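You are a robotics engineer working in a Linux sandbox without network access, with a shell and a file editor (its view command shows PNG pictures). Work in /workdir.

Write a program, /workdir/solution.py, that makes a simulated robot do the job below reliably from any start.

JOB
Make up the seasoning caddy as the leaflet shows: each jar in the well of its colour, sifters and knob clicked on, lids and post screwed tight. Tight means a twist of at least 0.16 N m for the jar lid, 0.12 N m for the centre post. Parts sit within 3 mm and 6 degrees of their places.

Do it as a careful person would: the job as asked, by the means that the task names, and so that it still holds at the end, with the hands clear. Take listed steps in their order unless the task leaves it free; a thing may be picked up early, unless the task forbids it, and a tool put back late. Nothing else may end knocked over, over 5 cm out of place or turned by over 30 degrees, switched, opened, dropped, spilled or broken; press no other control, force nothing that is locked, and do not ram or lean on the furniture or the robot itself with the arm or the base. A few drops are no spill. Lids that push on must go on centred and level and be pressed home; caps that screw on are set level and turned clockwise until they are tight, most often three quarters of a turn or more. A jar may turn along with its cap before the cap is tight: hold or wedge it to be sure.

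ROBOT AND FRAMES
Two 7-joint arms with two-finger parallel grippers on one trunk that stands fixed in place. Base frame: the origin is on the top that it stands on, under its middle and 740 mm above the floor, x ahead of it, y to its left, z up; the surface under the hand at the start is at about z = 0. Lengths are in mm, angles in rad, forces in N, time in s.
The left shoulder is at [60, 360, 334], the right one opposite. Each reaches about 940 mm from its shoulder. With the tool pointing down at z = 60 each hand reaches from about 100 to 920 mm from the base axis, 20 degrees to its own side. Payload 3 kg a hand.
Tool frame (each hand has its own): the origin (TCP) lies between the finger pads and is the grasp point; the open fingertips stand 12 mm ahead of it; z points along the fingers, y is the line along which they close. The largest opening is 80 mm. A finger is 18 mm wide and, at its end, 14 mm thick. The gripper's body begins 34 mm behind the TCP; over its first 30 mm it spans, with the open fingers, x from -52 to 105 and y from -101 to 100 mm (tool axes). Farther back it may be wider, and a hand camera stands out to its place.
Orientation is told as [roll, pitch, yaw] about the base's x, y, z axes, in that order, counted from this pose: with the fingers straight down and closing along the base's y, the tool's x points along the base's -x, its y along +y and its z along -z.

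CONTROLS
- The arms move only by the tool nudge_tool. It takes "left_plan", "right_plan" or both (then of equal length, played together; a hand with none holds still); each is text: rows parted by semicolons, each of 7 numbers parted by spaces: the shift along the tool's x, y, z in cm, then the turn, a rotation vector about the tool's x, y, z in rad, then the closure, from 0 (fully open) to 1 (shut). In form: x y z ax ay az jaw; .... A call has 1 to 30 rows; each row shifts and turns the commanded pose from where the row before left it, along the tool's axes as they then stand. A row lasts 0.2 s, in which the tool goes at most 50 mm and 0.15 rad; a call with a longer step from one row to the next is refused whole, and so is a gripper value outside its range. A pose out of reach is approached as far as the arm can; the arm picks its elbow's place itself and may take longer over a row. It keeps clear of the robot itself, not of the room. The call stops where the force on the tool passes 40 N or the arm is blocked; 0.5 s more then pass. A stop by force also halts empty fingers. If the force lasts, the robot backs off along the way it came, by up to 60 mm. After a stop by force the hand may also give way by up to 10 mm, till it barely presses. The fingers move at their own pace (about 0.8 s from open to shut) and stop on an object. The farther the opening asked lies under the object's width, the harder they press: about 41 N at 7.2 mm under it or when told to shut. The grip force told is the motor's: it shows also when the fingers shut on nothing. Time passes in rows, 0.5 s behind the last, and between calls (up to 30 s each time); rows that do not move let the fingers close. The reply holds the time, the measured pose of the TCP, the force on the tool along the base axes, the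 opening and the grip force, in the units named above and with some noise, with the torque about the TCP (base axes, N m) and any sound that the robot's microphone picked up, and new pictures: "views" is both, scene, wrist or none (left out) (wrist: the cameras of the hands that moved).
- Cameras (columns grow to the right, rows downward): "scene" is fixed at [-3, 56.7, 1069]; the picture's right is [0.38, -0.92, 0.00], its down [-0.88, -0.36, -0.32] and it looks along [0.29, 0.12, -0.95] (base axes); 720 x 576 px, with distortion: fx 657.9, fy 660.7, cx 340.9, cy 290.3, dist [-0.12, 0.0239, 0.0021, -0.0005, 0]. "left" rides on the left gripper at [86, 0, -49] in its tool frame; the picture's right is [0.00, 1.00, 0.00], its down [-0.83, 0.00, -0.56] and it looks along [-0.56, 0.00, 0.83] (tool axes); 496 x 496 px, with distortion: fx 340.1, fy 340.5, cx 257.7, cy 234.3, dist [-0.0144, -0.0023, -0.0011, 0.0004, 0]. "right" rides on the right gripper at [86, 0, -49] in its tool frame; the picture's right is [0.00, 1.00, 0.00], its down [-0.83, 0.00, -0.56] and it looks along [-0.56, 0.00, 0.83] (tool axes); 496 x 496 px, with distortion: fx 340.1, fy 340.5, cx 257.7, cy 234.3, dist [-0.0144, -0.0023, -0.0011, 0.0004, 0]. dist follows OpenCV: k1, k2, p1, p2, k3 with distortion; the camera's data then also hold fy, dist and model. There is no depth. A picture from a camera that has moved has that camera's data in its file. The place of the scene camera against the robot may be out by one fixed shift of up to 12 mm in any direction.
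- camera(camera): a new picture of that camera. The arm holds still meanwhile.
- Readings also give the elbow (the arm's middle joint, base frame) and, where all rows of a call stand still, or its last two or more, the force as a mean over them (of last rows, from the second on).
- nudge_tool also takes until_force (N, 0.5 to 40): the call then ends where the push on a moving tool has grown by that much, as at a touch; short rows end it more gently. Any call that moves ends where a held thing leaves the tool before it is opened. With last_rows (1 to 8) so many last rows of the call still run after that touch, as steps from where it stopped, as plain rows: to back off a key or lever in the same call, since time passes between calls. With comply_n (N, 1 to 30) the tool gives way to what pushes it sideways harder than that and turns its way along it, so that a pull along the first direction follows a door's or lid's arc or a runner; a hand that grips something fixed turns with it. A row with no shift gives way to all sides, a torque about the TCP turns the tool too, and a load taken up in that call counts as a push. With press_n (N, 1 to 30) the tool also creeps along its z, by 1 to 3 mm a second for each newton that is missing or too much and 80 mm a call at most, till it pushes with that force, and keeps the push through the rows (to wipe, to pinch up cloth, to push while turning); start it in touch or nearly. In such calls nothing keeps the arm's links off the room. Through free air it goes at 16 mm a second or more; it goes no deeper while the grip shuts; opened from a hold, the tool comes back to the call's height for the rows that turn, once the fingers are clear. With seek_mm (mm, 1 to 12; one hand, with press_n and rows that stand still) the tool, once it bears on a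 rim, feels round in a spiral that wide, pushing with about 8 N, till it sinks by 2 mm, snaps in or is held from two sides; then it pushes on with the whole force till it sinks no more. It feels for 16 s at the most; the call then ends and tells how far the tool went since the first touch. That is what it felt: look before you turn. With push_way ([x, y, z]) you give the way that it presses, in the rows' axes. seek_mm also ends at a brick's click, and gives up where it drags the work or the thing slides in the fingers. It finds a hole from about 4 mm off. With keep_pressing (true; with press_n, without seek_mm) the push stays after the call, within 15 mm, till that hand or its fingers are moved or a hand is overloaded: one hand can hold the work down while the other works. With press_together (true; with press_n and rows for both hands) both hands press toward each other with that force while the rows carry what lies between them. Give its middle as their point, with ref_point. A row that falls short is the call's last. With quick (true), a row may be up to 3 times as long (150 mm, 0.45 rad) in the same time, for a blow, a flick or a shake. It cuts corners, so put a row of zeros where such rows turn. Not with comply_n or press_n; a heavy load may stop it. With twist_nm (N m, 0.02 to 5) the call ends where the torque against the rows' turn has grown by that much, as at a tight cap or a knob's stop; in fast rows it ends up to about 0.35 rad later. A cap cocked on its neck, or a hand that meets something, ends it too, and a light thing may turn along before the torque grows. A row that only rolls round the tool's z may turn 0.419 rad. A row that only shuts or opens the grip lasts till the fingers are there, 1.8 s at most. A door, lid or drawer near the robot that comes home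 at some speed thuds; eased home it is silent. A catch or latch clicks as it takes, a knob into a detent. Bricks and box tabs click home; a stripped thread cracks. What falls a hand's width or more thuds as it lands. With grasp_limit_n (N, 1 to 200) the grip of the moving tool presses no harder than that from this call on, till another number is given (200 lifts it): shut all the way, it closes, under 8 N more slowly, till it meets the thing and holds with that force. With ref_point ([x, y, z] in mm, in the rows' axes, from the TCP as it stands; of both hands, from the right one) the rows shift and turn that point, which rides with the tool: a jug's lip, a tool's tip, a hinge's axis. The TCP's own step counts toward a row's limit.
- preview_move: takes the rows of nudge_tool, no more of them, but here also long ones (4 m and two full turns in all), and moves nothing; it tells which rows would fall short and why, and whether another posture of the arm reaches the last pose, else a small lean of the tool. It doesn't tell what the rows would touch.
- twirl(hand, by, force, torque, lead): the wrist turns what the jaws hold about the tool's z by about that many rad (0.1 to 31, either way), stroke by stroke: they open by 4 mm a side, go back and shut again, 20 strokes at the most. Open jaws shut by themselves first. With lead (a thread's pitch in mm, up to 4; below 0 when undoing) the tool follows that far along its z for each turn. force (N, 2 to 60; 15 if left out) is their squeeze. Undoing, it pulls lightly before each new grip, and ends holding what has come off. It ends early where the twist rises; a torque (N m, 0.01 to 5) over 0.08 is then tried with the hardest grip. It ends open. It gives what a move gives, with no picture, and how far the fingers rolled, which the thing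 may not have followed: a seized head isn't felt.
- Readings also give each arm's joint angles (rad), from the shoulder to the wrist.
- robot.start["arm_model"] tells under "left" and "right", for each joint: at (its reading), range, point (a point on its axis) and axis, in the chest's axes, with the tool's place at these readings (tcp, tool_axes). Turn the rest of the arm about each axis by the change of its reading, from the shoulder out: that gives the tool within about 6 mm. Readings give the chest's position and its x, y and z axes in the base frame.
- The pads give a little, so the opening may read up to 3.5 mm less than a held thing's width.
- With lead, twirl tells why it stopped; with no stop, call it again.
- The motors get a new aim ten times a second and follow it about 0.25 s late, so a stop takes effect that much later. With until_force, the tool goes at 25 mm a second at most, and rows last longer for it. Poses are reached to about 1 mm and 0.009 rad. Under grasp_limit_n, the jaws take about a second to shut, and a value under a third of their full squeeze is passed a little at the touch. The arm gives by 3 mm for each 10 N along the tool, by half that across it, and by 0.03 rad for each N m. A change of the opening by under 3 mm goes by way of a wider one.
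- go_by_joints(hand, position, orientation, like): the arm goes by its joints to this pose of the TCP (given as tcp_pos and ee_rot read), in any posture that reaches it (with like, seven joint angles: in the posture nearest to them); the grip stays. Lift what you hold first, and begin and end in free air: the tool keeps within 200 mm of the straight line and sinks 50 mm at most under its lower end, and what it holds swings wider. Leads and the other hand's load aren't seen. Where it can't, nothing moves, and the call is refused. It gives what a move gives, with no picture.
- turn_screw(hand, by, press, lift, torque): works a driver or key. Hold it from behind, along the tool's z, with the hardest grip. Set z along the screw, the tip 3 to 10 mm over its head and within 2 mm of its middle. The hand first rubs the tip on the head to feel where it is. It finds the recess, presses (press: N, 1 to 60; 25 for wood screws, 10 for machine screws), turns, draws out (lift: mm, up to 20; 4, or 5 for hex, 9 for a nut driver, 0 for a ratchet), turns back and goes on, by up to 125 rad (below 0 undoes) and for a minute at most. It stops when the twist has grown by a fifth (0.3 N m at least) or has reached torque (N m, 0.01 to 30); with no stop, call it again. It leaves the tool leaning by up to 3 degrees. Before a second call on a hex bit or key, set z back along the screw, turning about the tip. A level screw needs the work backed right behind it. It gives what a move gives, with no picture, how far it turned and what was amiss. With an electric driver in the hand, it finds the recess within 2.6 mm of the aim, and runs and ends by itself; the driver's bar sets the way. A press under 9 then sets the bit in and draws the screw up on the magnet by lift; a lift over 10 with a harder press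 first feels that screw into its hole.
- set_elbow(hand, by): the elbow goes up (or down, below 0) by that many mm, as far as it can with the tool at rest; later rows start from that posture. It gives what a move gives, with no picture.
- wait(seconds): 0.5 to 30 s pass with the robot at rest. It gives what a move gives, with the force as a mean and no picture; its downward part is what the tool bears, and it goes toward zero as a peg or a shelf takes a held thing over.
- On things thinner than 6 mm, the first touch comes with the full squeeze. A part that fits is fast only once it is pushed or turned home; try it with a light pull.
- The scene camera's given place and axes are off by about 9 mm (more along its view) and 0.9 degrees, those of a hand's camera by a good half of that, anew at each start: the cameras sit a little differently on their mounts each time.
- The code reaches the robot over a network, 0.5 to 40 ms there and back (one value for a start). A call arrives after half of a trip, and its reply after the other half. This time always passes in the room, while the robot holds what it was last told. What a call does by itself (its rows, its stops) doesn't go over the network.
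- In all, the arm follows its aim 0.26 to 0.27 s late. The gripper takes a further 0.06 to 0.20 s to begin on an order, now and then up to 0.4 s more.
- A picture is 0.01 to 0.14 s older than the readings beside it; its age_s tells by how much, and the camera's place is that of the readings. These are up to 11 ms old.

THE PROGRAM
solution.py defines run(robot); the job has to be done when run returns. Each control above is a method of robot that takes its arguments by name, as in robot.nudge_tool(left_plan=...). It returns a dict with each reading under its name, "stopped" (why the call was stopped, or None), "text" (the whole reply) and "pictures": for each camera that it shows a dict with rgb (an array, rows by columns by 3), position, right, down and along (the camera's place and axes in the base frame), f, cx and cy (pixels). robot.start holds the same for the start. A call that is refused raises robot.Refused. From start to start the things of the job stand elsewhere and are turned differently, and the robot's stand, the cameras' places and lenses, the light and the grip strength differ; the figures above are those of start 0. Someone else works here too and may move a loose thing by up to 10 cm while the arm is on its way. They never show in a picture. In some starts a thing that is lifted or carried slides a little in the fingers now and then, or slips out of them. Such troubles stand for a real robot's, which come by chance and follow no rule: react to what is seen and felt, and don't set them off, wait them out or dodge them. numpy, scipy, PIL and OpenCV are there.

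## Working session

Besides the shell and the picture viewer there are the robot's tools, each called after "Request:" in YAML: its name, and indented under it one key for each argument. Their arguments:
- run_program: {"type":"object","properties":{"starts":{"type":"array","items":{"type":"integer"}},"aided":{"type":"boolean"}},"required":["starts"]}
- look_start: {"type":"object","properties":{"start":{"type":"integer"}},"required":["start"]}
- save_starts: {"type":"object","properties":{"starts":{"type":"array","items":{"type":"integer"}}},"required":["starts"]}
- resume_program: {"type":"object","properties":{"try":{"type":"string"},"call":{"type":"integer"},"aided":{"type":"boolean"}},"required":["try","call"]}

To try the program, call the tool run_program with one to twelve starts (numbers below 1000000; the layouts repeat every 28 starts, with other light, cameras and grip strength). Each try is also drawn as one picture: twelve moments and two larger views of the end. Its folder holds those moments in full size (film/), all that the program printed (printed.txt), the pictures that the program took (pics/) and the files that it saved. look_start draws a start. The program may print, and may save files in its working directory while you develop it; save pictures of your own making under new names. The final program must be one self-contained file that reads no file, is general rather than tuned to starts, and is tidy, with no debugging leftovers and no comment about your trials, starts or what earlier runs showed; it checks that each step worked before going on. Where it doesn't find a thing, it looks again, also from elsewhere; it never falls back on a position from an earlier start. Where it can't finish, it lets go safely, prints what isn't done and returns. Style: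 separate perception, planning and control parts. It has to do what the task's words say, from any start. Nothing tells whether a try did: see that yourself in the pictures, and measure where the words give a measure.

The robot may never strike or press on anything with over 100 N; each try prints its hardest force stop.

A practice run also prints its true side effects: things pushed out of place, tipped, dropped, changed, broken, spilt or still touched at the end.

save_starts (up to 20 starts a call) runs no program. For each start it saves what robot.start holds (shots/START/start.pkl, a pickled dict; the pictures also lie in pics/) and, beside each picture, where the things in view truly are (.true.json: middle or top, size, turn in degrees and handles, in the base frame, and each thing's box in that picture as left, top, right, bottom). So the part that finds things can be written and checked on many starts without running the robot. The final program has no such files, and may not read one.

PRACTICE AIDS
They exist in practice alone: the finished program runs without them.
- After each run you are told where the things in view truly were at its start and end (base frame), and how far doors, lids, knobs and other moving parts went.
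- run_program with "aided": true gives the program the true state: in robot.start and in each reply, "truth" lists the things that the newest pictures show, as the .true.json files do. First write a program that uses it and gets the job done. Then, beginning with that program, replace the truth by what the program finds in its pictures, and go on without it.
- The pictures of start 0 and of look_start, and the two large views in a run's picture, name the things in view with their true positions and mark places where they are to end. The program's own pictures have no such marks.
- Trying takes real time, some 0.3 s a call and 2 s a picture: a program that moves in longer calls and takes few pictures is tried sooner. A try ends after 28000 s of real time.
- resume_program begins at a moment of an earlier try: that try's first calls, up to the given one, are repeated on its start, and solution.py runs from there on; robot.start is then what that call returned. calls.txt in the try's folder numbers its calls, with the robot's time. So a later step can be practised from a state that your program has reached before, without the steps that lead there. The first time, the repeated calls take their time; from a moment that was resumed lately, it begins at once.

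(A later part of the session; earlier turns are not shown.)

Request:
run_program:
  starts: [105,171,114,175,118,101,138,15,132,107,109]
  aided: true

```text
start 105: the program ran to its end; ended at 1054 s after 523 calls; force stops 2, the hardest at 56 N; side effects: grater housing tipped; grater housing was pushed out of place; grater leaflet was pushed out of place; grater housing was dropped, not set down; picture: runs/043_start105/film.png
truly, at the start (base frame, mm): caddy base middle [310.0, 510.0, 20.0], turned -90.0 degrees; paprika jar middle [72.0, 521.0, 48.0], turned 69.0 degrees; turmeric jar middle [240.0, 933.0, 56.0], turned 121.0 degrees; oregano jar middle [139.0, 796.0, 48.0], turned 131.0 degrees; garlic jar middle [290.0, 854.0, 56.0], turned 87.0 degrees; pepper jar middle [398.0, 842.0, 56.0], turned -155.0 degrees; sifter middle [430.0, 288.0, 9.0], turned -155.0 degrees; jar lid middle [155.0, 249.0, 11.0], turned -152.0 degrees; sifter middle [373.0, 45.0, 9.0], turned -154.0 degrees; jar lid middle [267.0, 169.0, 19.0], turned 163.0 degrees; sifter middle [148.0, 544.0, 5.0], turned 153.0 degrees; jar lid middle [150.0, -27.0, 11.0], turned -12.0 degrees; sifter middle [260.0, -2.0, 5.0], turned 18.0 degrees; jar lid middle [244.0, 248.0, 19.0], turned 111.0 degrees; sifter middle [142.0, 172.0, 5.0], turned -144.0 degrees; jar lid middle [355.0, 137.0, 19.0], turned -106.0 degrees
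truly, at the end (base frame, mm): sifter middle [430.0, 288.0, 10.0], turned -155.0 degrees; jar lid middle [155.0, 249.0, 11.0], turned -152.0 degrees; sifter middle [374.0, 45.0, 9.0], turned -155.0 degrees; jar lid middle [268.0, 169.0, 19.0], turned 164.0 degrees; jar lid middle [150.0, -27.0, 11.0], turned -12.0 degrees; jar lid middle [245.0, 248.0, 19.0], turned 111.0 degrees; sifter middle [142.0, 172.0, 5.0], turned -144.0 degrees; jar lid middle [356.0, 137.0, 19.0], turned -106.0 degrees
lacking {'sifter': 1, 'lid': 2}
Setback: there is no way for the left arm
Setback: there is no way for the left arm
Setback: the fingers met something on their way to the sifter
Setback: the sifter is not where it was
Setback: the sifter is not where it was
Setback: the sifter is not where it was
Setback: the fingers met something on their way to the sifter
Setback: the fingers met something on their way to the sifter
Setback: the sifter is not where it was
Setback: the sifter lies otherwise than it seemed from afar
Setback: the fingers met something on their way to the sifter
Setback: the fingers met something on their way to the sifter
Setback: the fingers met something on their way to the sifter
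Setback: the fingers met something on their way to the sifter
Setback: the fingers met something on their way to the sifter
Setback: the fingers met something on their way to the sifter
Setback: the fingers met something on their way to the sifter
Setback: the sifter is not where it was
Setback: the sifter is not where it was
Setback: the sifter is not where it was
Setback: the sifter is not where it was
Setback: the sifter lies otherwise than it seemed from afar
Stopped: the sifter step was given up
Not fitted: 1 x post, 1 x knob, 5 x lid, 3 x sifter
t 1053.8 calls 523 cpu 367

start 171: the program ran to its end; ended at 1316 s after 637 calls; force stops 0; side effects: none; picture: runs/043_start171/film.png
truly, at the start (base frame, mm): caddy base middle [310.0, 410.0, 20.0], turned -90.0 degrees; turmeric jar middle [416.0, 828.0, 56.0], turned -161.0 degrees; oregano jar middle [475.0, 762.0, 22.0], turned 97.0 degrees; pepper jar middle [318.0, 703.0, 56.0], turned -55.0 degrees; sifter middle [226.0, 186.0, 13.0], turned 35.0 degrees; jar lid middle [286.0, -99.0, 11.0], turned 58.0 degrees; sifter middle [105.0, 237.0, 5.0], turned 60.0 degrees; jar lid middle [432.0, 131.0, 15.0], turned -174.0 degrees; sifter middle [142.0, 40.0, 5.0], turned 148.0 degrees; jar lid middle [351.0, -7.0, 19.0], turned -111.0 degrees; sifter middle [421.0, 35.0, 12.0], turned 26.0 degrees; jar lid middle [121.0, 124.0, 11.0], turned -25.0 degrees; sifter middle [246.0, 75.0, 13.0], turned -66.0 degrees; jar lid middle [211.0, -38.0, 16.0], turned 175.0 degrees; carrying knob middle [307.0, 592.0, 23.0], turned -32.0 degrees; seasoning caddy leaflet middle [600.0, 329.0, 133.0], turned -85.0 degrees
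truly, at the end (base frame, mm): caddy base middle [378.0, 399.0, 20.0], turned 59.0 degrees; paprika jar middle [440.0, 362.0, 58.0], turned -34.0 degrees; turmeric jar middle [433.0, 446.0, 58.0], turned -142.0 degrees; oregano jar middle [350.0, 465.0, 58.0], turned 110.0 degrees; garlic jar middle [306.0, 393.0, 58.0], turned -178.0 degrees; pepper jar middle [362.0, 329.0, 58.0], turned 74.0 degrees; jar lid middle [362.0, 329.0, 100.0], turned -128.0 degrees; jar lid middle [350.0, 465.0, 100.0], turned 68.0 degrees; jar lid middle [440.0, 362.0, 100.0], turned 137.0 degrees; jar lid middle [306.0, 393.0, 100.0], turned -140.0 degrees; jar lid middle [433.0, 446.0, 100.0], turned 59.0 degrees; centre post middle [378.0, 399.0, 97.0], turned 160.0 degrees; carrying knob middle [378.0, 399.0, 168.0], turned -145.0 degrees
lacking {}
Setback: the sifter lies otherwise than it seemed from afar
The caddy is made up.
t 1316.5 calls 637 cpu 263

start 114: the program ran to its end; ended at 1298 s after 635 calls; force stops 0; side effects: none; picture: runs/043_start114/film.png
truly, at the start (base frame, mm): caddy base middle [310.0, 210.0, 20.0], turned -90.0 degrees; paprika jar middle [115.0, 226.0, 48.0], turned -168.0 degrees; turmeric jar middle [389.0, 623.0, 56.0], turned -30.0 degrees; oregano jar middle [192.0, 452.0, 48.0], turned 110.0 degrees; garlic jar middle [211.0, 626.0, 56.0], turned -132.0 degrees; pepper jar middle [423.0, 509.0, 56.0], turned -2.0 degrees; sifter middle [153.0, 22.0, 5.0], turned -16.0 degrees; jar lid middle [283.0, -304.0, 11.0], turned 28.0 degrees; sifter middle [236.0, 2.0, 13.0], turned -149.0 degrees; jar lid middle [222.0, -75.0, 19.0], turned -177.0 degrees; sifter middle [111.0, -81.0, 5.0], turned -168.0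 degrees; jar lid middle [296.0, -171.0, 19.0], turned -87.0 degrees; sifter middle [413.0, -185.0, 13.0], turned -130.0 degrees; jar lid middle [134.0, -259.0, 11.0], turned -175.0 degrees; sifter middle [41.0, -130.0, 5.0], turned 78.0 degrees; jar lid middle [381.0, 11.0, 19.0], turned 24.0 degrees
truly, at the end (base frame, mm): caddy base middle [310.0, 204.0, 20.0], turned -93.0 degrees; paprika jar middle [238.0, 208.0, 58.0], turned 174.0 degrees; turmeric jar middle [284.0, 137.0, 58.0], turned -25.0 degrees; oregano jar middle [366.0, 158.0, 58.0], turned -40.0 degrees; garlic jar middle [371.0, 243.0, 58.0], turned 30.0 degrees; pepper jar middle [292.0, 273.0, 58.0], turned 11.0 degrees; jar lid middle [238.0, 208.0, 100.0], turned 22.0 degrees; jar lid middle [284.0, 137.0, 100.0], turned 160.0 degrees; jar lid middle [371.0, 243.0, 100.0], turned -170.0 degrees; jar lid middle [292.0, 273.0, 100.0], turned 91.0 degrees; jar lid middle [366.0, 158.0, 100.0], turned -41.0 degrees; centre post middle [310.0, 204.0, 97.0], turned 83.0 degrees; carrying knob middle [310.0, 204.0, 168.0], turned -154.0 degrees
lacking {}
Setback: the sifter is not where it was
Setback: the sifter is not where it was
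Setback: the knob is not where it was
The caddy is made up.
t 1297.8 calls 635 cpu 270

start 175: the program ran to its end; ended at 1519 s after 692 calls; force stops 0; side effects: none; picture: runs/043_start175/film.png
truly, at the start (base frame, mm): caddy base middle [294.0, 503.0, 20.0], turned -91.0 degrees; paprika jar middle [76.0, 796.0, 48.0], turned -139.0 degrees; turmeric jar middle [172.0, 1001.0, 48.0], turned -97.0 degrees; oregano jar middle [123.0, 570.0, 48.0], turned 10.0 degrees; garlic jar middle [89.0, 674.0, 48.0], turned -138.0 degrees; pepper jar middle [397.0, 834.0, 56.0], turned 111.0 degrees; sifter middle [230.0, 104.0, 13.0], turned -167.0 degrees; jar lid middle [233.0, 232.0, 19.0], turned -33.0 degrees; sifter middle [514.0, 260.0, 5.0], turned 158.0 degrees; jar lid middle [421.0, 168.0, 18.0], turned -132.0 degrees; sifter middle [85.0, 467.0, 5.0], turned 149.0 degrees; jar lid middle [380.0, 69.0, 19.0], turned -21.0 degrees; sifter middle [21.0, 137.0, 5.0], turned -171.0 degrees; jar lid middle [324.0, 331.0, 19.0], turned -65.0 degrees; sifter middle [139.0, 189.0, 5.0], turned 131.0 degrees; jar lid middle [291.0, 6.0, 11.0], turned 67.0 degrees
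truly, at the end (base frame, mm): caddy base middle [349.0, 503.0, 20.0], turned 83.0 degrees; paprika jar middle [420.0, 494.0, 58.0], turned 80.0 degrees; turmeric jar middle [379.0, 568.0, 58.0], turned 62.0 degrees; oregano jar middle [296.0, 552.0, 58.0], turned 44.0 degrees; garlic jar middle [286.0, 468.0, 58.0], turned 26.0 degrees; pepper jar middle [362.0, 432.0, 58.0], turned -82.0 degrees; jar lid middle [420.0, 494.0, 100.0], turned -9.0 degrees; jar lid middle [362.0, 432.0, 100.0], turned -141.0 degrees; jar lid middle [379.0, 568.0, 100.0], turned 108.0 degrees; jar lid middle [286.0, 468.0, 100.0], turned 49.0 degrees; jar lid middle [296.0, 552.0, 100.0], turned -139.0 degrees; centre post middle [349.0, 503.0, 97.0], turned 167.0 degrees; carrying knob middle [349.0, 503.0, 168.0], turned -21.0 degrees
lacking {}
Setback: there is no way for the left arm
Setback: there is no way for the right arm
Setback: the sifter is not where it was
Setback: the lid lies otherwise than it seemed from afar
The caddy is made up.
t 1518.8 calls 692 cpu 405

start 118: the program ran to its end; ended at 1497 s after 721 calls; force stops 0; side effects: none; picture: runs/043_start118/film.png
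truly, at the start (base frame, mm): caddy base middle [310.0, -90.0, 20.0], turned -90.0 degrees; paprika jar middle [407.0, 323.0, 56.0], turned -31.0 degrees; turmeric jar middle [501.0, 163.0, 48.0], turned 26.0 degrees; oregano jar middle [264.0, 449.0, 48.0], turned -64.0 degrees; garlic jar middle [100.0, 1.0, 48.0], turned 54.0 degrees; pepper jar middle [150.0, 74.0, 22.0], turned -103.0 degrees; sifter middle [281.0, -253.0, 13.0], turned 129.0 degrees; jar lid middle [215.0, -383.0, 19.0], turned 43.0 degrees; sifter middle [320.0, 71.0, 13.0], turned -135.0 degrees; jar lid middle [33.0, -487.0, 11.0], turned -91.0 degrees; sifter middle [317.0, -355.0, 13.0], turned -20.0 degrees; jar lid middle [146.0, -255.0, 11.0], turned 106.0 degrees; sifter middle [301.0, -439.0, 13.0], turned -172.0 degrees; jar lid middle [393.0, -598.0, 11.0], turned 126.0 degrees; sifter middle [423.0, -460.0, 11.0], turned 91.0 degrees; jar lid middle [393.0, -335.0, 19.0], turned -40.0 degrees
truly, at the end (base frame, mm): caddy base middle [310.0, -90.0, 20.0], turned -90.0 degrees; paprika jar middle [238.0, -90.0, 58.0], turned -94.0 degrees; turmeric jar middle [287.0, -158.0, 58.0], turned -112.0 degrees; oregano jar middle [368.0, -133.0, 58.0], turned -40.0 degrees; garlic jar middle [369.0, -48.0, 58.0], turned 33.0 degrees; pepper jar middle [288.0, -21.0, 58.0], turned -166.0 degrees; jar lid middle [368.0, -133.0, 100.0], turned 50.0 degrees; jar lid middle [238.0, -90.0, 100.0], turned 37.0 degrees; jar lid middle [287.0, -158.0, 100.0], turned -99.0 degrees; jar lid middle [369.0, -48.0, 100.0], turned -173.0 degrees; jar lid middle [288.0, -21.0, 100.0], turned -48.0 degrees; centre post middle [310.0, -90.0, 97.0], turned -27.0 degrees; carrying knob middle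 [310.0, -90.0, 168.0], turned 49.0 degrees
lacking {}
Setback: the blue jar is not where it was
Setback: the purple jar is not where it was
Setback: the purple jar is not where it was
Setback: the sifter is not where it was
The caddy is made up.
t 1497.3 calls 721 cpu 315

start 101: the program ran to its end; ended at 1247 s after 595 calls; force stops 0; side effects: none; picture: runs/043_start101/film.png
truly, at the start (base frame, mm): caddy base middle [313.0, 208.0, 20.0], turned -90.0 degrees; paprika jar middle [529.0, 495.0, 48.0], turned 99.0 degrees; garlic jar middle [375.0, 391.0, 56.0], turned 108.0 degrees; sifter middle [282.0, 16.0, 13.0], turned -6.0 degrees; jar lid middle [377.0, -188.0, 19.0], turned -72.0 degrees; sifter middle [416.0, -35.0, 13.0], turned 154.0 degrees; jar lid middle [226.0, -205.0, 19.0], turned -115.0 degrees; sifter middle [134.0, 89.0, 5.0], turned 169.0 degrees; jar lid middle [232.0, -53.0, 19.0], turned -66.0 degrees; sifter middle [230.0, -295.0, 5.0], turned 167.0 degrees; jar lid middle [76.0, -87.0, 11.0], turned -51.0 degrees; sifter middle [517.0, -47.0, 5.0], turned 170.0 degrees; jar lid middle [457.0, -146.0, 11.0], turned -37.0 degrees; centre post middle [347.0, 515.0, 77.0], turned -4.0 degrees; carrying knob middle [306.0, 579.0, 23.0], turned 173.0 degrees; cheese grater leaflet middle [594.0, -540.0, 133.0], turned -90.0 degrees
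truly, at the end (base frame, mm): caddy base middle [314.0, 208.0, 20.0], turned -91.0 degrees; paprika jar middle [242.0, 209.0, 58.0], turned -94.0 degrees; turmeric jar middle [290.0, 140.0, 58.0], turned -112.0 degrees; oregano jar middle [371.0, 165.0, 58.0], turned -130.0 degrees; garlic jar middle [372.0, 249.0, 58.0], turned 32.0 degrees; pepper jar middle [292.0, 276.0, 58.0], turned -166.0 degrees; jar lid middle [242.0, 209.0, 100.0], turned -61.0 degrees; jar lid middle [373.0, 249.0, 100.0], turned -128.0 degrees; jar lid middle [371.0, 165.0, 100.0], turned -161.0 degrees; jar lid middle [292.0, 276.0, 100.0], turned -58.0 degrees; jar lid middle [290.0, 140.0, 100.0], turned -93.0 degrees; centre post middle [314.0, 208.0, 97.0], turned -141.0 degrees; carrying knob middle [314.0, 208.0, 168.0], turned 14.0 degrees
lacking {}
Setback: the green jar is not where it was
Setback: the yellow jar is not where it was
Setback: the lid is not where it was
The caddy is made up.
t 1247.5 calls 595 cpu 244

start 138: the program ran to its end; ended at 1233 s after 570 calls; force stops 0; side effects: none; picture: runs/043_start138/film.png
truly, at the start (base frame, mm): caddy base middle [310.0, 110.0, 20.0], turned -90.0 degrees; paprika jar middle [466.0, 587.0, 22.0], turned 120.0 degrees; turmeric jar middle [258.0, 515.0, 56.0], turned -118.0 degrees; garlic jar middle [368.0, 338.0, 56.0], turned 174.0 degrees; pepper jar middle [391.0, 629.0, 48.0], turned -119.0 degrees; sifter middle [93.0, 84.0, 5.0], turned -140.0 degrees; jar lid middle [236.0, -215.0, 19.0], turned 166.0 degrees; sifter middle [352.0, -246.0, 13.0], turned -58.0 degrees; jar lid middle [293.0, -396.0, 11.0], turned 60.0 degrees; sifter middle [401.0, -179.0, 13.0], turned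 -96.0 degrees; jar lid middle [116.0, -203.0, 11.0], turned 23.0 degrees; sifter middle [321.0, -145.0, 13.0], turned 79.0 degrees; jar lid middle [207.0, -136.0, 19.0], turned 60.0 degrees; sifter middle [108.0, -10.0, 5.0], turned 34.0 degrees; jar lid middle [385.0, -351.0, 17.0], turned -68.0 degrees; centre post middle [306.0, 305.0, 77.0], turned 122.0 degrees
truly, at the end (base frame, mm): caddy base middle [310.0, 106.0, 20.0], turned -90.0 degrees; paprika jar middle [238.0, 106.0, 58.0], turned 177.0 degrees; turmeric jar middle [288.0, 37.0, 58.0], turned 159.0 degrees; oregano jar middle [368.0, 64.0, 58.0], turned 51.0 degrees; garlic jar middle [368.0, 148.0, 58.0], turned 123.0 degrees; pepper jar middle [288.0, 174.0, 58.0], turned 15.0 degrees; jar lid middle [288.0, 37.0, 100.0], turned 66.0 degrees; jar lid middle [368.0, 148.0, 100.0], turned 0.0 degrees; jar lid middle [238.0, 106.0, 100.0], turned 20.0 degrees; jar lid middle [368.0, 64.0, 100.0], turned 14.0 degrees; jar lid middle [288.0, 174.0, 100.0], turned 25.0 degrees; centre post middle [310.0, 106.0, 97.0], turned 76.0 degrees; carrying knob middle [310.0, 106.0, 168.0], turned -152.0 degrees
lacking {}
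Setback: the sifter is not where it was
The caddy is made up.
t 1232.6 calls 570 cpu 259

start 15: the program ran to its end; ended at 1232 s after 583 calls; force stops 0; side effects: none; picture: runs/043_start15/film.png
truly, at the start (base frame, mm): caddy base middle [320.0, 408.0, 20.0], turned -91.0 degrees; paprika jar middle [284.0, 579.0, 56.0], turned 69.0 degrees; turmeric jar middle [183.0, 799.0, 22.0], turned 90.0 degrees; oregano jar middle [426.0, 776.0, 56.0], turned -125.0 degrees; garlic jar middle [354.0, 565.0, 56.0], turned -76.0 degrees; pepper jar middle [297.0, 844.0, 56.0], turned -70.0 degrees; sifter middle [310.0, 98.0, 13.0], turned -110.0 degrees; jar lid middle [317.0, 230.0, 19.0], turned -99.0 degrees; sifter middle [137.0, 147.0, 5.0], turned 2.0 degrees; jar lid middle [385.0, 125.0, 19.0], turned -36.0 degrees; sifter middle [209.0, -33.0, 11.0], turned -130.0 degrees; jar lid middle [119.0, 3.0, 11.0], turned 117.0 degrees; sifter middle [388.0, 5.0, 13.0], turned -2.0 degrees; jar lid middle [582.0, 152.0, 11.0], turned 66.0 degrees; sifter middle [391.0, -87.0, 5.0], turned 83.0 degrees; jar lid middle [310.0, -31.0, 19.0], turned -123.0 degrees
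truly, at the end (base frame, mm): caddy base middle [379.0, 404.0, 20.0], turned -23.0 degrees; paprika jar middle [351.0, 338.0, 58.0], turned 154.0 degrees; turmeric jar middle [433.0, 357.0, 58.0], turned 136.0 degrees; oregano jar middle [439.0, 441.0, 58.0], turned -59.0 degrees; garlic jar middle [363.0, 474.0, 58.0], turned 100.0 degrees; pepper jar middle [307.0, 410.0, 58.0], turned 82.0 degrees; jar lid middle [439.0, 441.0, 100.0], turned -74.0 degrees; jar lid middle [363.0, 474.0, 100.0], turned 15.0 degrees; jar lid middle [351.0, 338.0, 100.0], turned 125.0 degrees; jar lid middle [433.0, 357.0, 100.0], turned -23.0 degrees; jar lid middle [307.0, 410.0, 100.0], turned -9.0 degrees; centre post middle [379.0, 404.0, 97.0], turned -75.0 degrees; carrying knob middle [379.0, 404.0, 168.0], turned 90.0 degrees
lacking {}
The caddy is made up.
t 1232.4 calls 583 cpu 260

start 132: the program ran to its end; ended at 1223 s after 621 calls; force stops 0; side effects: none; picture: runs/043_start132/film.png
truly, at the start (base frame, mm): caddy base middle [328.0, -81.0, 20.0], turned -90.0 degrees; paprika jar middle [254.0, 256.0, 56.0], turned -2.0 degrees; turmeric jar middle [414.0, 199.0, 56.0], turned 95.0 degrees; oregano jar middle [143.0, 102.0, 48.0], turned -152.0 degrees; garlic jar middle [150.0, -35.0, 48.0], turned 32.0 degrees; pepper jar middle [253.0, 149.0, 56.0], turned 137.0 degrees; sifter middle [248.0, -508.0, 13.0], turned 69.0 degrees; jar lid middle [149.0, -127.0, 11.0], turned -140.0 degrees; sifter middle [564.0, -333.0, 5.0], turned 82.0 degrees; jar lid middle [430.0, -440.0, 16.0], turned 77.0 degrees; sifter middle [342.0, -456.0, 13.0], turned -85.0 degrees; jar lid middle [327.0, -603.0, 11.0], turned -117.0 degrees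; sifter middle [319.0, -384.0, 13.0], turned 154.0 degrees; jar lid middle [210.0, -339.0, 19.0], turned 171.0 degrees; sifter middle [237.0, -257.0, 13.0], turned 15.0 degrees; jar lid middle [244.0, -595.0, 11.0], turned -154.0 degrees
truly, at the end (base frame, mm): caddy base middle [328.0, -81.0, 20.0], turned -91.0 degrees; paprika jar middle [256.0, -80.0, 58.0], turned -94.0 degrees; turmeric jar middle [304.0, -149.0, 58.0], turned 68.0 degrees; oregano jar middle [385.0, -124.0, 58.0], turned 140.0 degrees; garlic jar middle [387.0, -40.0, 58.0], turned 32.0 degrees; pepper jar middle [307.0, -12.0, 58.0], turned 104.0 degrees; sifter middle [256.0, -80.0, 103.0], turned -61.0 degrees; jar lid middle [307.0, -12.0, 100.0], turned -159.0 degrees; jar lid middle [304.0, -149.0, 100.0], turned 12.0 degrees; sifter middle [307.0, -12.0, 103.0], turned -14.0 degrees; jar lid middle [385.0, -124.0, 100.0], turned -135.0 degrees; sifter middle [387.0, -40.0, 103.0], turned -47.0 degrees; jar lid middle [256.0, -80.0, 100.0], turned 120.0 degrees; jar lid middle [387.0, -40.0, 100.0], turned -163.0 degrees; centre post middle [328.0, -81.0, 97.0], turned -64.0 degrees; carrying knob middle [328.0, -81.0, 168.0], turned 107.0 degrees
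lacking {}
Setback: the sifter is not where it was
Setback: the knob is not where it was
The caddy is made up.
t 1223.2 calls 621 cpu 246

start 107: the program ran to its end; ended at 1294 s after 642 calls; force stops 0; side effects: none; picture: runs/043_start107/film.png
truly, at the start (base frame, mm): caddy base middle [310.0, 210.0, 20.0], turned -90.0 degrees; paprika jar middle [126.0, 200.0, 48.0], turned -158.0 degrees; turmeric jar middle [238.0, 518.0, 56.0], turned -177.0 degrees; garlic jar middle [407.0, 663.0, 56.0], turned -14.0 degrees; pepper jar middle [287.0, 392.0, 56.0], turned -168.0 degrees; sifter middle [63.0, -84.0, 5.0], turned -171.0 degrees; jar lid middle [401.0, -116.0, 19.0], turned -1.0 degrees; sifter middle [297.0, 54.0, 13.0], turned -54.0 degrees; jar lid middle [262.0, -139.0, 19.0], turned 135.0 degrees; sifter middle [293.0, -56.0, 13.0], turned -139.0 degrees; jar lid middle [98.0, -217.0, 11.0], turned 144.0 degrees; sifter middle [423.0, 28.0, 11.0], turned -49.0 degrees; jar lid middle [126.0, 1.0, 11.0], turned 79.0 degrees; sifter middle [428.0, -283.0, 5.0], turned 138.0 degrees; jar lid middle [219.0, -14.0, 19.0], turned -91.0 degrees; centre post middle [389.0, 430.0, 77.0], turned 162.0 degrees
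truly, at the end (base frame, mm): caddy base middle [310.0, 210.0, 20.0], turned -90.0 degrees; paprika jar middle [238.0, 211.0, 58.0], turned 176.0 degrees; turmeric jar middle [288.0, 142.0, 58.0], turned 69.0 degrees; oregano jar middle [368.0, 167.0, 58.0], turned -130.0 degrees; garlic jar middle [369.0, 252.0, 58.0], turned -148.0 degrees; pepper jar middle [289.0, 279.0, 58.0], turned -166.0 degrees; jar lid middle [288.0, 142.0, 100.0], turned -44.0 degrees; jar lid middle [368.0, 167.0, 100.0], turned 105.0 degrees; jar lid middle [238.0, 211.0, 100.0], turned 83.0 degrees; jar lid middle [289.0, 279.0, 100.0], turned 148.0 degrees; jar lid middle [369.0, 252.0, 100.0], turned -108.0 degrees; centre post middle [310.0, 210.0, 97.0], turned 106.0 degrees; carrying knob middle [310.0, 210.0, 168.0], turned 168.0 degrees
lacking {}
Setback: the lid slipped out of the fingers
Setback: the knob is not where it was
Setback: the knob is not where it was
Setback: the knob is not where it was
Setback: the knob is not where it was
The caddy is made up.
t 1293.8 calls 642 cpu 268

start 109: the program ran to its end; ended at 1325 s after 647 calls; force stops 0; side effects: none; picture: runs/043_start109/film.png
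truly, at the start (base frame, mm): caddy base middle [275.0, 206.0, 20.0], turned -86.0 degrees; paprika jar middle [367.0, 601.0, 56.0], turned -82.0 degrees; turmeric jar middle [395.0, 526.0, 56.0], turned -58.0 degrees; oregano jar middle [276.0, 425.0, 56.0], turned 13.0 degrees; garlic jar middle [419.0, 370.0, 56.0], turned -116.0 degrees; pepper jar middle [215.0, 638.0, 56.0], turned 124.0 degrees; sifter middle [235.0, 35.0, 13.0], turned -90.0 degrees; jar lid middle [345.0, -83.0, 19.0], turned 88.0 degrees; sifter middle [310.0, 35.0, 13.0], turned -90.0 degrees; jar lid middle [147.0, -21.0, 11.0], turned -58.0 degrees; sifter middle [397.0, -10.0, 13.0], turned -176.0 degrees; jar lid middle [422.0, -104.0, 18.0], turned -171.0 degrees; sifter middle [360.0, -290.0, 5.0], turned 160.0 degrees; jar lid middle [288.0, -196.0, 19.0], turned 124.0 degrees; sifter middle [289.0, -301.0, 5.0], turned 111.0 degrees; jar lid middle [81.0, -211.0, 11.0], turned 105.0 degrees
truly, at the end (base frame, mm): caddy base middle [288.0, 195.0, 20.0], turned 157.0 degrees; paprika jar middle [316.0, 261.0, 58.0], turned 154.0 degrees; turmeric jar middle [234.0, 243.0, 58.0], turned -134.0 degrees; oregano jar middle [226.0, 158.0, 58.0], turned -152.0 degrees; garlic jar middle [304.0, 125.0, 58.0], turned 100.0 degrees; pepper jar middle [360.0, 189.0, 58.0], turned 172.0 degrees; jar lid middle [234.0, 243.0, 100.0], turned -39.0 degrees; jar lid middle [226.0, 158.0, 100.0], turned 179.0 degrees; jar lid middle [316.0, 261.0, 100.0], turned 132.0 degrees; jar lid middle [304.0, 125.0, 100.0], turned -48.0 degrees; jar lid middle [360.0, 189.0, 100.0], turned 79.0 degrees; centre post middle [288.0, 195.0, 97.0], turned -175.0 degrees; carrying knob middle [288.0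, 195.0, 168.0], turned -138.0 degrees
lacking {}
Setback: the left arm did not arrive: stopped (left hand): the held thing left the tool; the commanded pose is now the measured one
The caddy is made up.
t 1325.3 calls 647 cpu 233
```

```bash
cd /workdir; cat dev/cfg.py; ls runs | tail -15; grep -v "^  #\|^STROKE\|^HELD" runs/043_start105/log.txt | cut -c1-200 | head -150
```

```text
041_start171
041_start175
041_start52
042_start52
043_start101
043_start105
043_start107
043_start109
043_start114
043_start118
043_start132
043_start138
043_start15
043_start171
043_start175
FIND red jar [[71.0, 521.0, 48.0]]
FIND yellow jar [[240.0, 933.0, 56.0]]
FIND green jar [[140.0, 797.0, 48.0]]
FIND purple jar [[289.0, 854.0, 56.0]]
FIND blue jar [[397.0, 842.0, 56.0]]
FIND post [[250.0, 691.0, 76.0]]
FIND knob [[373.0, 972.0, 16.0]]
FIND lid [[155.0, 250.0, 10.0], [244.0, 249.0, 18.0], [152.0, -27.0, 10.0]]
FIND sifter [[149.0, 544.0, 4.0], [429.0, 288.0, 7.0], [142.0, 172.0, 4.0], [373.0, 49.0, 12.0]]
ADVANCE jar at call 79
MOVE purple jar left from [289.2 853.9  55.6] to seat [368.2 552.3   9.9] cost 3.2
CONFIRM purple jar True grades [0.4, 0.36, 0.45, 0.43] moved [0.2 0.2 0. ] at [289.4 854.   55.6] err [-0.6  0.  -0.4] tilt 0:0
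CONFIRM caddy True grades [0.56, -0.32] moved [-0.2  0.2 -0.2] at [309.7 510.2  19.8] err [-0.3  0.2 -0.2] tilt 0:0
LOWERED to [-0.8  0.4  0.3]
ADVANCE jar at call 95
MOVE green jar left from [139.3 796.2  47.6] to seat [367.9 467.9   9.8] cost 3.1
CONFIRM green jar True grades [0.43, 0.39, 0.46, 0.46] moved [-0.1 -0.1 -0.1] at [139.3 796.1  47.6] err [ 0.3  0.1 -0.4] tilt 0:0
CONFIRM caddy True grades [0.45, -0.24] moved [-0.1 -0.2 -0. ] at [309.7 510.   19.8] err [-0.3  0.  -0.2] tilt 0:0
LOWERED to [ 0.6 -0.6  0.5]
ADVANCE jar at call 112
MOVE blue jar left from [397.3 841.9  55.6] to seat [287.5 578.6   9.8] cost 3.6
CONFIRM blue jar True grades [0.5, 0.41, 0.16, 0.43, 0.51, 0.32, 0.25, 0.48] moved [ 0.3  0.  -0. ] at [397.7 841.9  55.6] err [-0.3 -0.1 -0.4] tilt 0:0
CONFIRM caddy True grades [0.75, 0.04] moved [0.  0.2 0. ] at [309.7 510.2  19.8] err [-0.3  0.2 -0.2] tilt 0:0
LOWERED to [ 0.2 -0.2  0.2]
ADVANCE jar at call 126
MOVE yellow jar left from [240.1 932.6  55.6] to seat [287.3 441.8   9.8] cost 5.4
CONFIRM yellow jar True grades [0.45, 0.2, 0.12, 0.4, 0.47, -0.06, -0.12, 0.46] moved [-0.1 -0.3  0. ] at [240.  932.3  55.6] err [-0.  -0.7 -0.4] tilt 0:0
RECOVER there is no way for the left arm
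LOWERED to [0.1 0.9 0.6]
ADVANCE jar at call 146
MOVE yellow jar left from [244.  912.   55.7] to seat [287.3 441.8   9.8] cost 5.2
CONFIRM yellow jar True grades [0.49, 0.4] moved [-0.7 -0.3 -0.1] at [243.3 911.7  55.6] err [ 0.3  0.7 -0.4] tilt 0:0
RECOVER there is no way for the left arm
LOWERED to [-0.1 -0.5 -0.1]
ADVANCE jar at call 167
MOVE yellow jar left from [244.  912.   55.7] to seat [287.3 441.8   9.8] cost 6.7
CONFIRM yellow jar True grades [0.5, 0.48] moved [-0.1 -0.7 -0. ] at [243.9 911.3  55.7] err [-0.1 -0.7 -0.3] tilt 0:0
CONFIRM caddy True grades [0.53, 0.55] moved [-0.  -0.   0.1] at [309.6 510.2  19.9] err [-0.4  0.2 -0.1] tilt 0:0
LOWERED to [-0.7 -0.2  0.5]
ADVANCE jar at call 183
MOVE red jar left from [ 71.7 520.9  47.7] to table [108. 720.   0.] cost 6.1
CONFIRM red jar True grades [0.45, 0.35, 0.43, 0.44] moved [ 0.1  0.4 -0.1] at [ 71.9 521.3  47.5] err [-0.1  0.3 -0.5] tilt 0:0
LOWERED to [1.1 0.6 0.1]
ADVANCE jar at call 197
MOVE red jar left from [108.  720.   47.7] to seat [237.6 510.4   9.9] cost 7.4
CONFIRM red jar True grades [0.54, 0.49] moved [ 1.2 -0.6 -0.1] at [109.2 719.4  47.6] err [ 0.2  0.4 -0.4] tilt 0:0
CONFIRM caddy True grades [0.49, 0.52] moved [ 0.1 -0.2  0.2] at [309.8 510.   20.1] err [-0.2  0.   0.1] tilt 0:0
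LOWERED to [ 0.2  0.7 -0.6]
ADVANCE sifter at call 211
MOVE sifter left from [371.9  46.8  12.3] to seat [368.1 552.2  99.1] cost 3.6
CONFIRM sifter True grades [0.4, 0.31, 0.14, 0.09, 0.24, 0.3, 0.24, 0.14, -0.17, -0.23, -0.22, -0.25] moved [-2.5  1.2 -8. ] at [369.4  48.    4.3] err [-3.6  3.  -4.7] tilt 0:15
RECOVER the fingers met something on their way to the sifter
ADVANCE sifter at call 218
MOVE sifter left from [369.4  48.    4.3] to seat [368.1 552.2  99.1] cost 5.5
CONFIRM sifter False grades [-0.06, 0.03, -0.1, -0.01, 0.11, 0.04, 0.02, -0.07] moved [0. 0. 0.] at [369.4  48.    4.3] err [-3.6  3.  -4.7] tilt 180:15
RECOVER the sifter is not where it was
ADVANCE sifter at call 221
FIND sifter [[360.0, 39.0, 9.0], [255.0, -4.0, 4.0]]
ADVANCE sifter at call 232
MOVE sifter left from [148.6 544.4   4.3] to table [108. 720.   0.] cost 5.8
CONFIRM sifter True grades [0.66, 0.66, 0.47, 0.42, 0.43, 0.43] moved [-0.4 -0.  -0.1] at [148.3 544.3   4.3] err [ 0.3  0.3 -0.7] tilt 0:0
LOWERED to [0.3 0.2 2. ]
ADVANCE sifter at call 252
MOVE sifter left from [108.  720.    4.3] to seat [368.1 552.2  99.1] cost 3.1
CONFIRM sifter True grades [0.67, 0.64, 0.41, 0.43] moved [ 0.5  0.2 -0. ] at [108.5 720.2   4.3] err [ 0.5  0.2 -0.7] tilt 0:0
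CONFIRM purple jar True grades [0.22] moved [-0.  -0.4 -0. ] at [368.1 551.8  57.7] err [ 0.1 -1.2 -0.3] tilt 0:0
LOWERED to [ 0.8  0.2 -0.6]
ADVANCE sifter at call 268
MOVE sifter left from [428.9 287.9   7.7] to table [468. 264.   0.] cost 3.8
CONFIRM sifter False grades [0.28, 0.31, 0.12, -0.09, 0.08, 0.03, 0.04, -0.02] moved [0. 0. 0.] at [428.9 287.9   7.7] err [-1.1 -0.1 -2.3] tilt 7:15
RECOVER the sifter is not where it was
ADVANCE sifter at call 271
FIND sifter [[429.0, 288.0, 10.0]]
ADVANCE sifter at call 276
MOVE sifter right from [141.8 172.    4.3] to table [468. 176.   0.] cost 3.6
CONFIRM sifter False grades [-0.55, -0.58, -0.38, -0.42] moved [0. 0. 0.] at [141.8 172.    4.3] err [-0.2 -0.  -0.7] tilt 180:0
RECOVER the sifter is not where it was
ADVANCE sifter at call 284
FIND sifter []
FIND sifter []
FIND sifter []
FIND sifter [[142.0, 171.0, 4.0]]
ADVANCE sifter at call 320
MOVE sifter right from [359.8  39.4   9.1] to table [476. 168.   0.] cost 3.5
CONFIRM sifter True grades [0.75, 0.42, 0.06, 0.01, 0.26, 0.21, 0.08, 0.12] moved [-1.5  4.9 -3.1] at [358.3  44.2   6.1] err [-14.7  -0.8  -2.9] tilt 15:15
RECOVER the fingers met something on their way to the sifter
ADVANCE sifter at call 325
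MOVE sifter right from [358.3  44.2   6.1] to table [476. 168.   0.] cost 4.4
CONFIRM sifter True grades [0.75, 0.75, 0.74, 0.1, 0.01, 0.25, 0.43, 0.26, 0.2, 0.07] moved [ 0.5 -0.3 -1.1] at [358.8  44.    5. ] err [-14.2  -1.   -4. ] tilt 16:15
RECOVER the fingers met something on their way to the sifter
ADVANCE sifter at call 329
MOVE sifter left from [358.8  44.    5. ] to table [476. 168.   0.] cost 4.9
CONFIRM sifter False grades [-0.43, -0.5, -0.53, -0.51, -0.52, -0.3, -0.33, -0.29, -0.33, -0.38] moved [-0.  0.  0.] at [358.8  44.    5. ] err [-15.2  -1.   -4. ] tilt 164:15
RECOVER the sifter is not where it was
ADVANCE sifter at call 337
FIND sifter [[374.0, 45.0, 9.0]]
ADVANCE sifter at call 342
MOVE sifter left from [255.   -4.4   3.9] to table [476. 168.   0.] cost 4.2
CONFIRM sifter True grades [0.26, 0.32, 0.66, 0.2, 0.2, 0.16] moved [4.6 2.6 0.4] at [259.6  -1.8   4.3] err [-0.4  0.2 -0.7] tilt 0:0
RECOVER the sifter lies otherwise than it seemed from afar
ADVANCE sifter at call 345
MOVE sifter left from [259.6  -1.8   4.3] to table [476. 168.   0.] cost 3.9
CONFIRM sifter True grades [0.63, 0.63, 0.39, 0.33, 0.67, 0.67] moved [ 0.2  0.1 -0. ] at [259.7  -1.7   4.3] err [-0.3  0.3 -0.7] tilt 0:0
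LOWERED to [-0.7 -0.3  0.1]
ADVANCE sifter at call 359
MOVE sifter left from [476.  168.    4.3] to seat [367.9 467.5  99.1] cost 2.9
CONFIRM sifter True grades [0.5, 0.67, 0.19, 0.18] moved [-2.1  4.8 -0. ] at [473.9 172.8   4.3] err [-0.1 -0.2 -0.7] tilt 0:0
CONFIRM green jar True grades [0.49] moved [ 0.9 -0.5 -0. ] at [368.8 467.   57.8] err [-0.2  0.  -0.2] tilt 0:0
LOWERED to [ 0.   0.2 -0.6]
ADVANCE sifter at call 372
MOVE sifter left from [429.4 287.7  10. ] to table [460. 256.   0.] cost 2.9
CONFIRM sifter True grades [0.73, 0.73, 0.37, 0.16, 0.44, 0.39, 0.28, 0.22, 0.69, 0.53, 0.21, 0.17] moved [0.2 0.3 0.2] at [429.6 288.   10.2] err [-0.4 -0.   0.2] tilt 17:16
RECOVER the fingers met something on their way to the sifter
ADVANCE sifter at call 377
MOVE sifter left from [429.6 288.   10.2] to table [460. 256.   0.] cost 2.7
CONFIRM sifter True grades [0.71, 0.7, 0.25, 0.19, 0.44, 0.43, 0.27, 0.22] moved [ 0.1  0.3 -0.7] at [429.7 288.3   9.5] err [-0.3  0.3 -0.5] tilt 17:16
RECOVER the fingers met something on their way to the sifter
ADVANCE sifter at call 381
MOVE sifter left from [429.7 288.3   9.5] to table [460. 256.   0.] cost 2.9
CONFIRM sifter True grades [0.67, 0.66, 0.32, 0.18, 0.46, 0.44, 0.28, 0.26] moved [-0.   0.2 -0.1] at [429.7 288.5   9.5] err [-0.3  0.5 -0.5] tilt 16:16
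RECOVER the fingers met something on their way to the sifter
ADVANCE sifter at call 385
MOVE sifter left from [429.7 288.5   9.5] to table [460. 256.   0.] cost 3.0
CONFIRM sifter True grades [0.68, 0.67, 0.33, 0.2, 0.52, 0.43, 0.26, 0.26] moved [ 0.  -0.3  0.2] at [429.8 288.1   9.7] err [-0.2  0.1 -0.3] tilt 17:16
RECOVER the fingers met something on their way to the sifter
ADVANCE sifter at call 389
MOVE sifter left from [429.8 288.1   9.7] to table [460. 256.   0.] cost 3.4
CONFIRM sifter True grades [0.67, 0.67, 0.2, 0.18, 0.5, 0.41, 0.25, 0.21] moved [-0.2  0.1 -0. ] at [429.6 288.2   9.6] err [-0.4  0.2 -0.4] tilt 17:16
RECOVER the fingers met something on their way to the sifter
ADVANCE sifter at call 393
MOVE sifter left from [429.6 288.2   9.6] to table [460. 256.   0.] cost 3.7
CONFIRM sifter True grades [0.72, 0.72, 0.22, 0.16, 0.47, 0.4, 0.27, 0.2] moved [ 0.2  0.3 -0.4] at [429.8 288.5   9.3] err [-0.2  0.5 -0.7] tilt 17:16
RECOVER the fingers met something on their way to the sifter
ADVANCE sifter at call 399
MOVE sifter left from [429.8 288.5   9.3] to table [460. 256.   0.] cost 3.4
CONFIRM sifter True grades [0.7, 0.7, 0.26, 0.16, 0.45, 0.41, 0.26, 0.22] moved [ 0.1 -0.3  0.1] at [429.9 288.2   9.4] err [-0.1  0.2 -0.6] tilt 17:16
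RECOVER the fingers met something on their way to the sifter
ADVANCE sifter at call 404
MOVE sifter right from [429.9 288.2   9.4] to table [460. 256.   0.] cost 3.6
CONFIRM sifter False grades [-0.45, -0.39, -0.37, -0.43, -0.38, -0.34, -0.23, -0.27] moved [0. 0. 0.] at [429.9 288.2   9.4] err [-0.1  0.2 -0.6] tilt 163:16
RECOVER the sifter is not where it was
ADVANCE sifter at call 413
FIND sifter []
FIND sifter []
FIND sifter [[261.0, 151.0, 12.0]]
ADVANCE sifter at call 429
MOVE sifter right from [142.4 171.4   4.3] to table [460. 216.   0.] cost 3.7
CONFIRM sifter False grades [-0.45, -0.5, -0.36, -0.33] moved [0. 0. 0.] at [142.4 171.4   4.3] err [ 0.4 -0.6 -0.7] tilt 180:0
RECOVER the sifter is not where it was
ADVANCE sifter at call 434
```

```bash
cd /workdir; ls runs/043_start105 runs/043_start105/pics | head -60; wc -l src/*.py
```

```text
runs/043_start105:
calls.txt
film
film.png
log.txt
pics
printed.txt
rec.pkl
solution.py

runs/043_start105/pics:
000_left.json
000_left.png
000_right.json
000_right.png
000_scene.json
000_scene.png
005_right.json
005_right.png
011_left.json
011_left.png
013_left.json
013_left.png
016_left.json
016_left.png
018_left.json
018_left.png
020_left.json
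020_left.png
023_left.json
023_left.png
025_left.json
025_left.png
027_left.json
027_left.png
030_left.json
030_left.png
036_right.json
036_right.png
039_right.json
039_right.png
044_right.json
044_right.png
048_right.json
048_right.png
055_right.json
055_right.png
060_right.json
060_right.png
064_right.json
064_right.png
068_right.json
068_right.png
076_left.json
076_left.png
080_left.json
080_left.png
086_left.json
086_left.png
091_left.json
   147 src/s0_head.py
   235 src/s1_shapes.py
   200 src/s2a_view.py
   120 src/s2b_colour.py
   112 src/s2c_table.py
   154 src/s2d_parts.py
   231 src/s2e_scene.py
   354 src/s3_arm.py
    28 src/s4a_look.py
   428 src/s4b_plan.py
   140 src/s5_rig.py
   536 src/s6_skills.py
   113 src/s7_job.py
  2798 total
```

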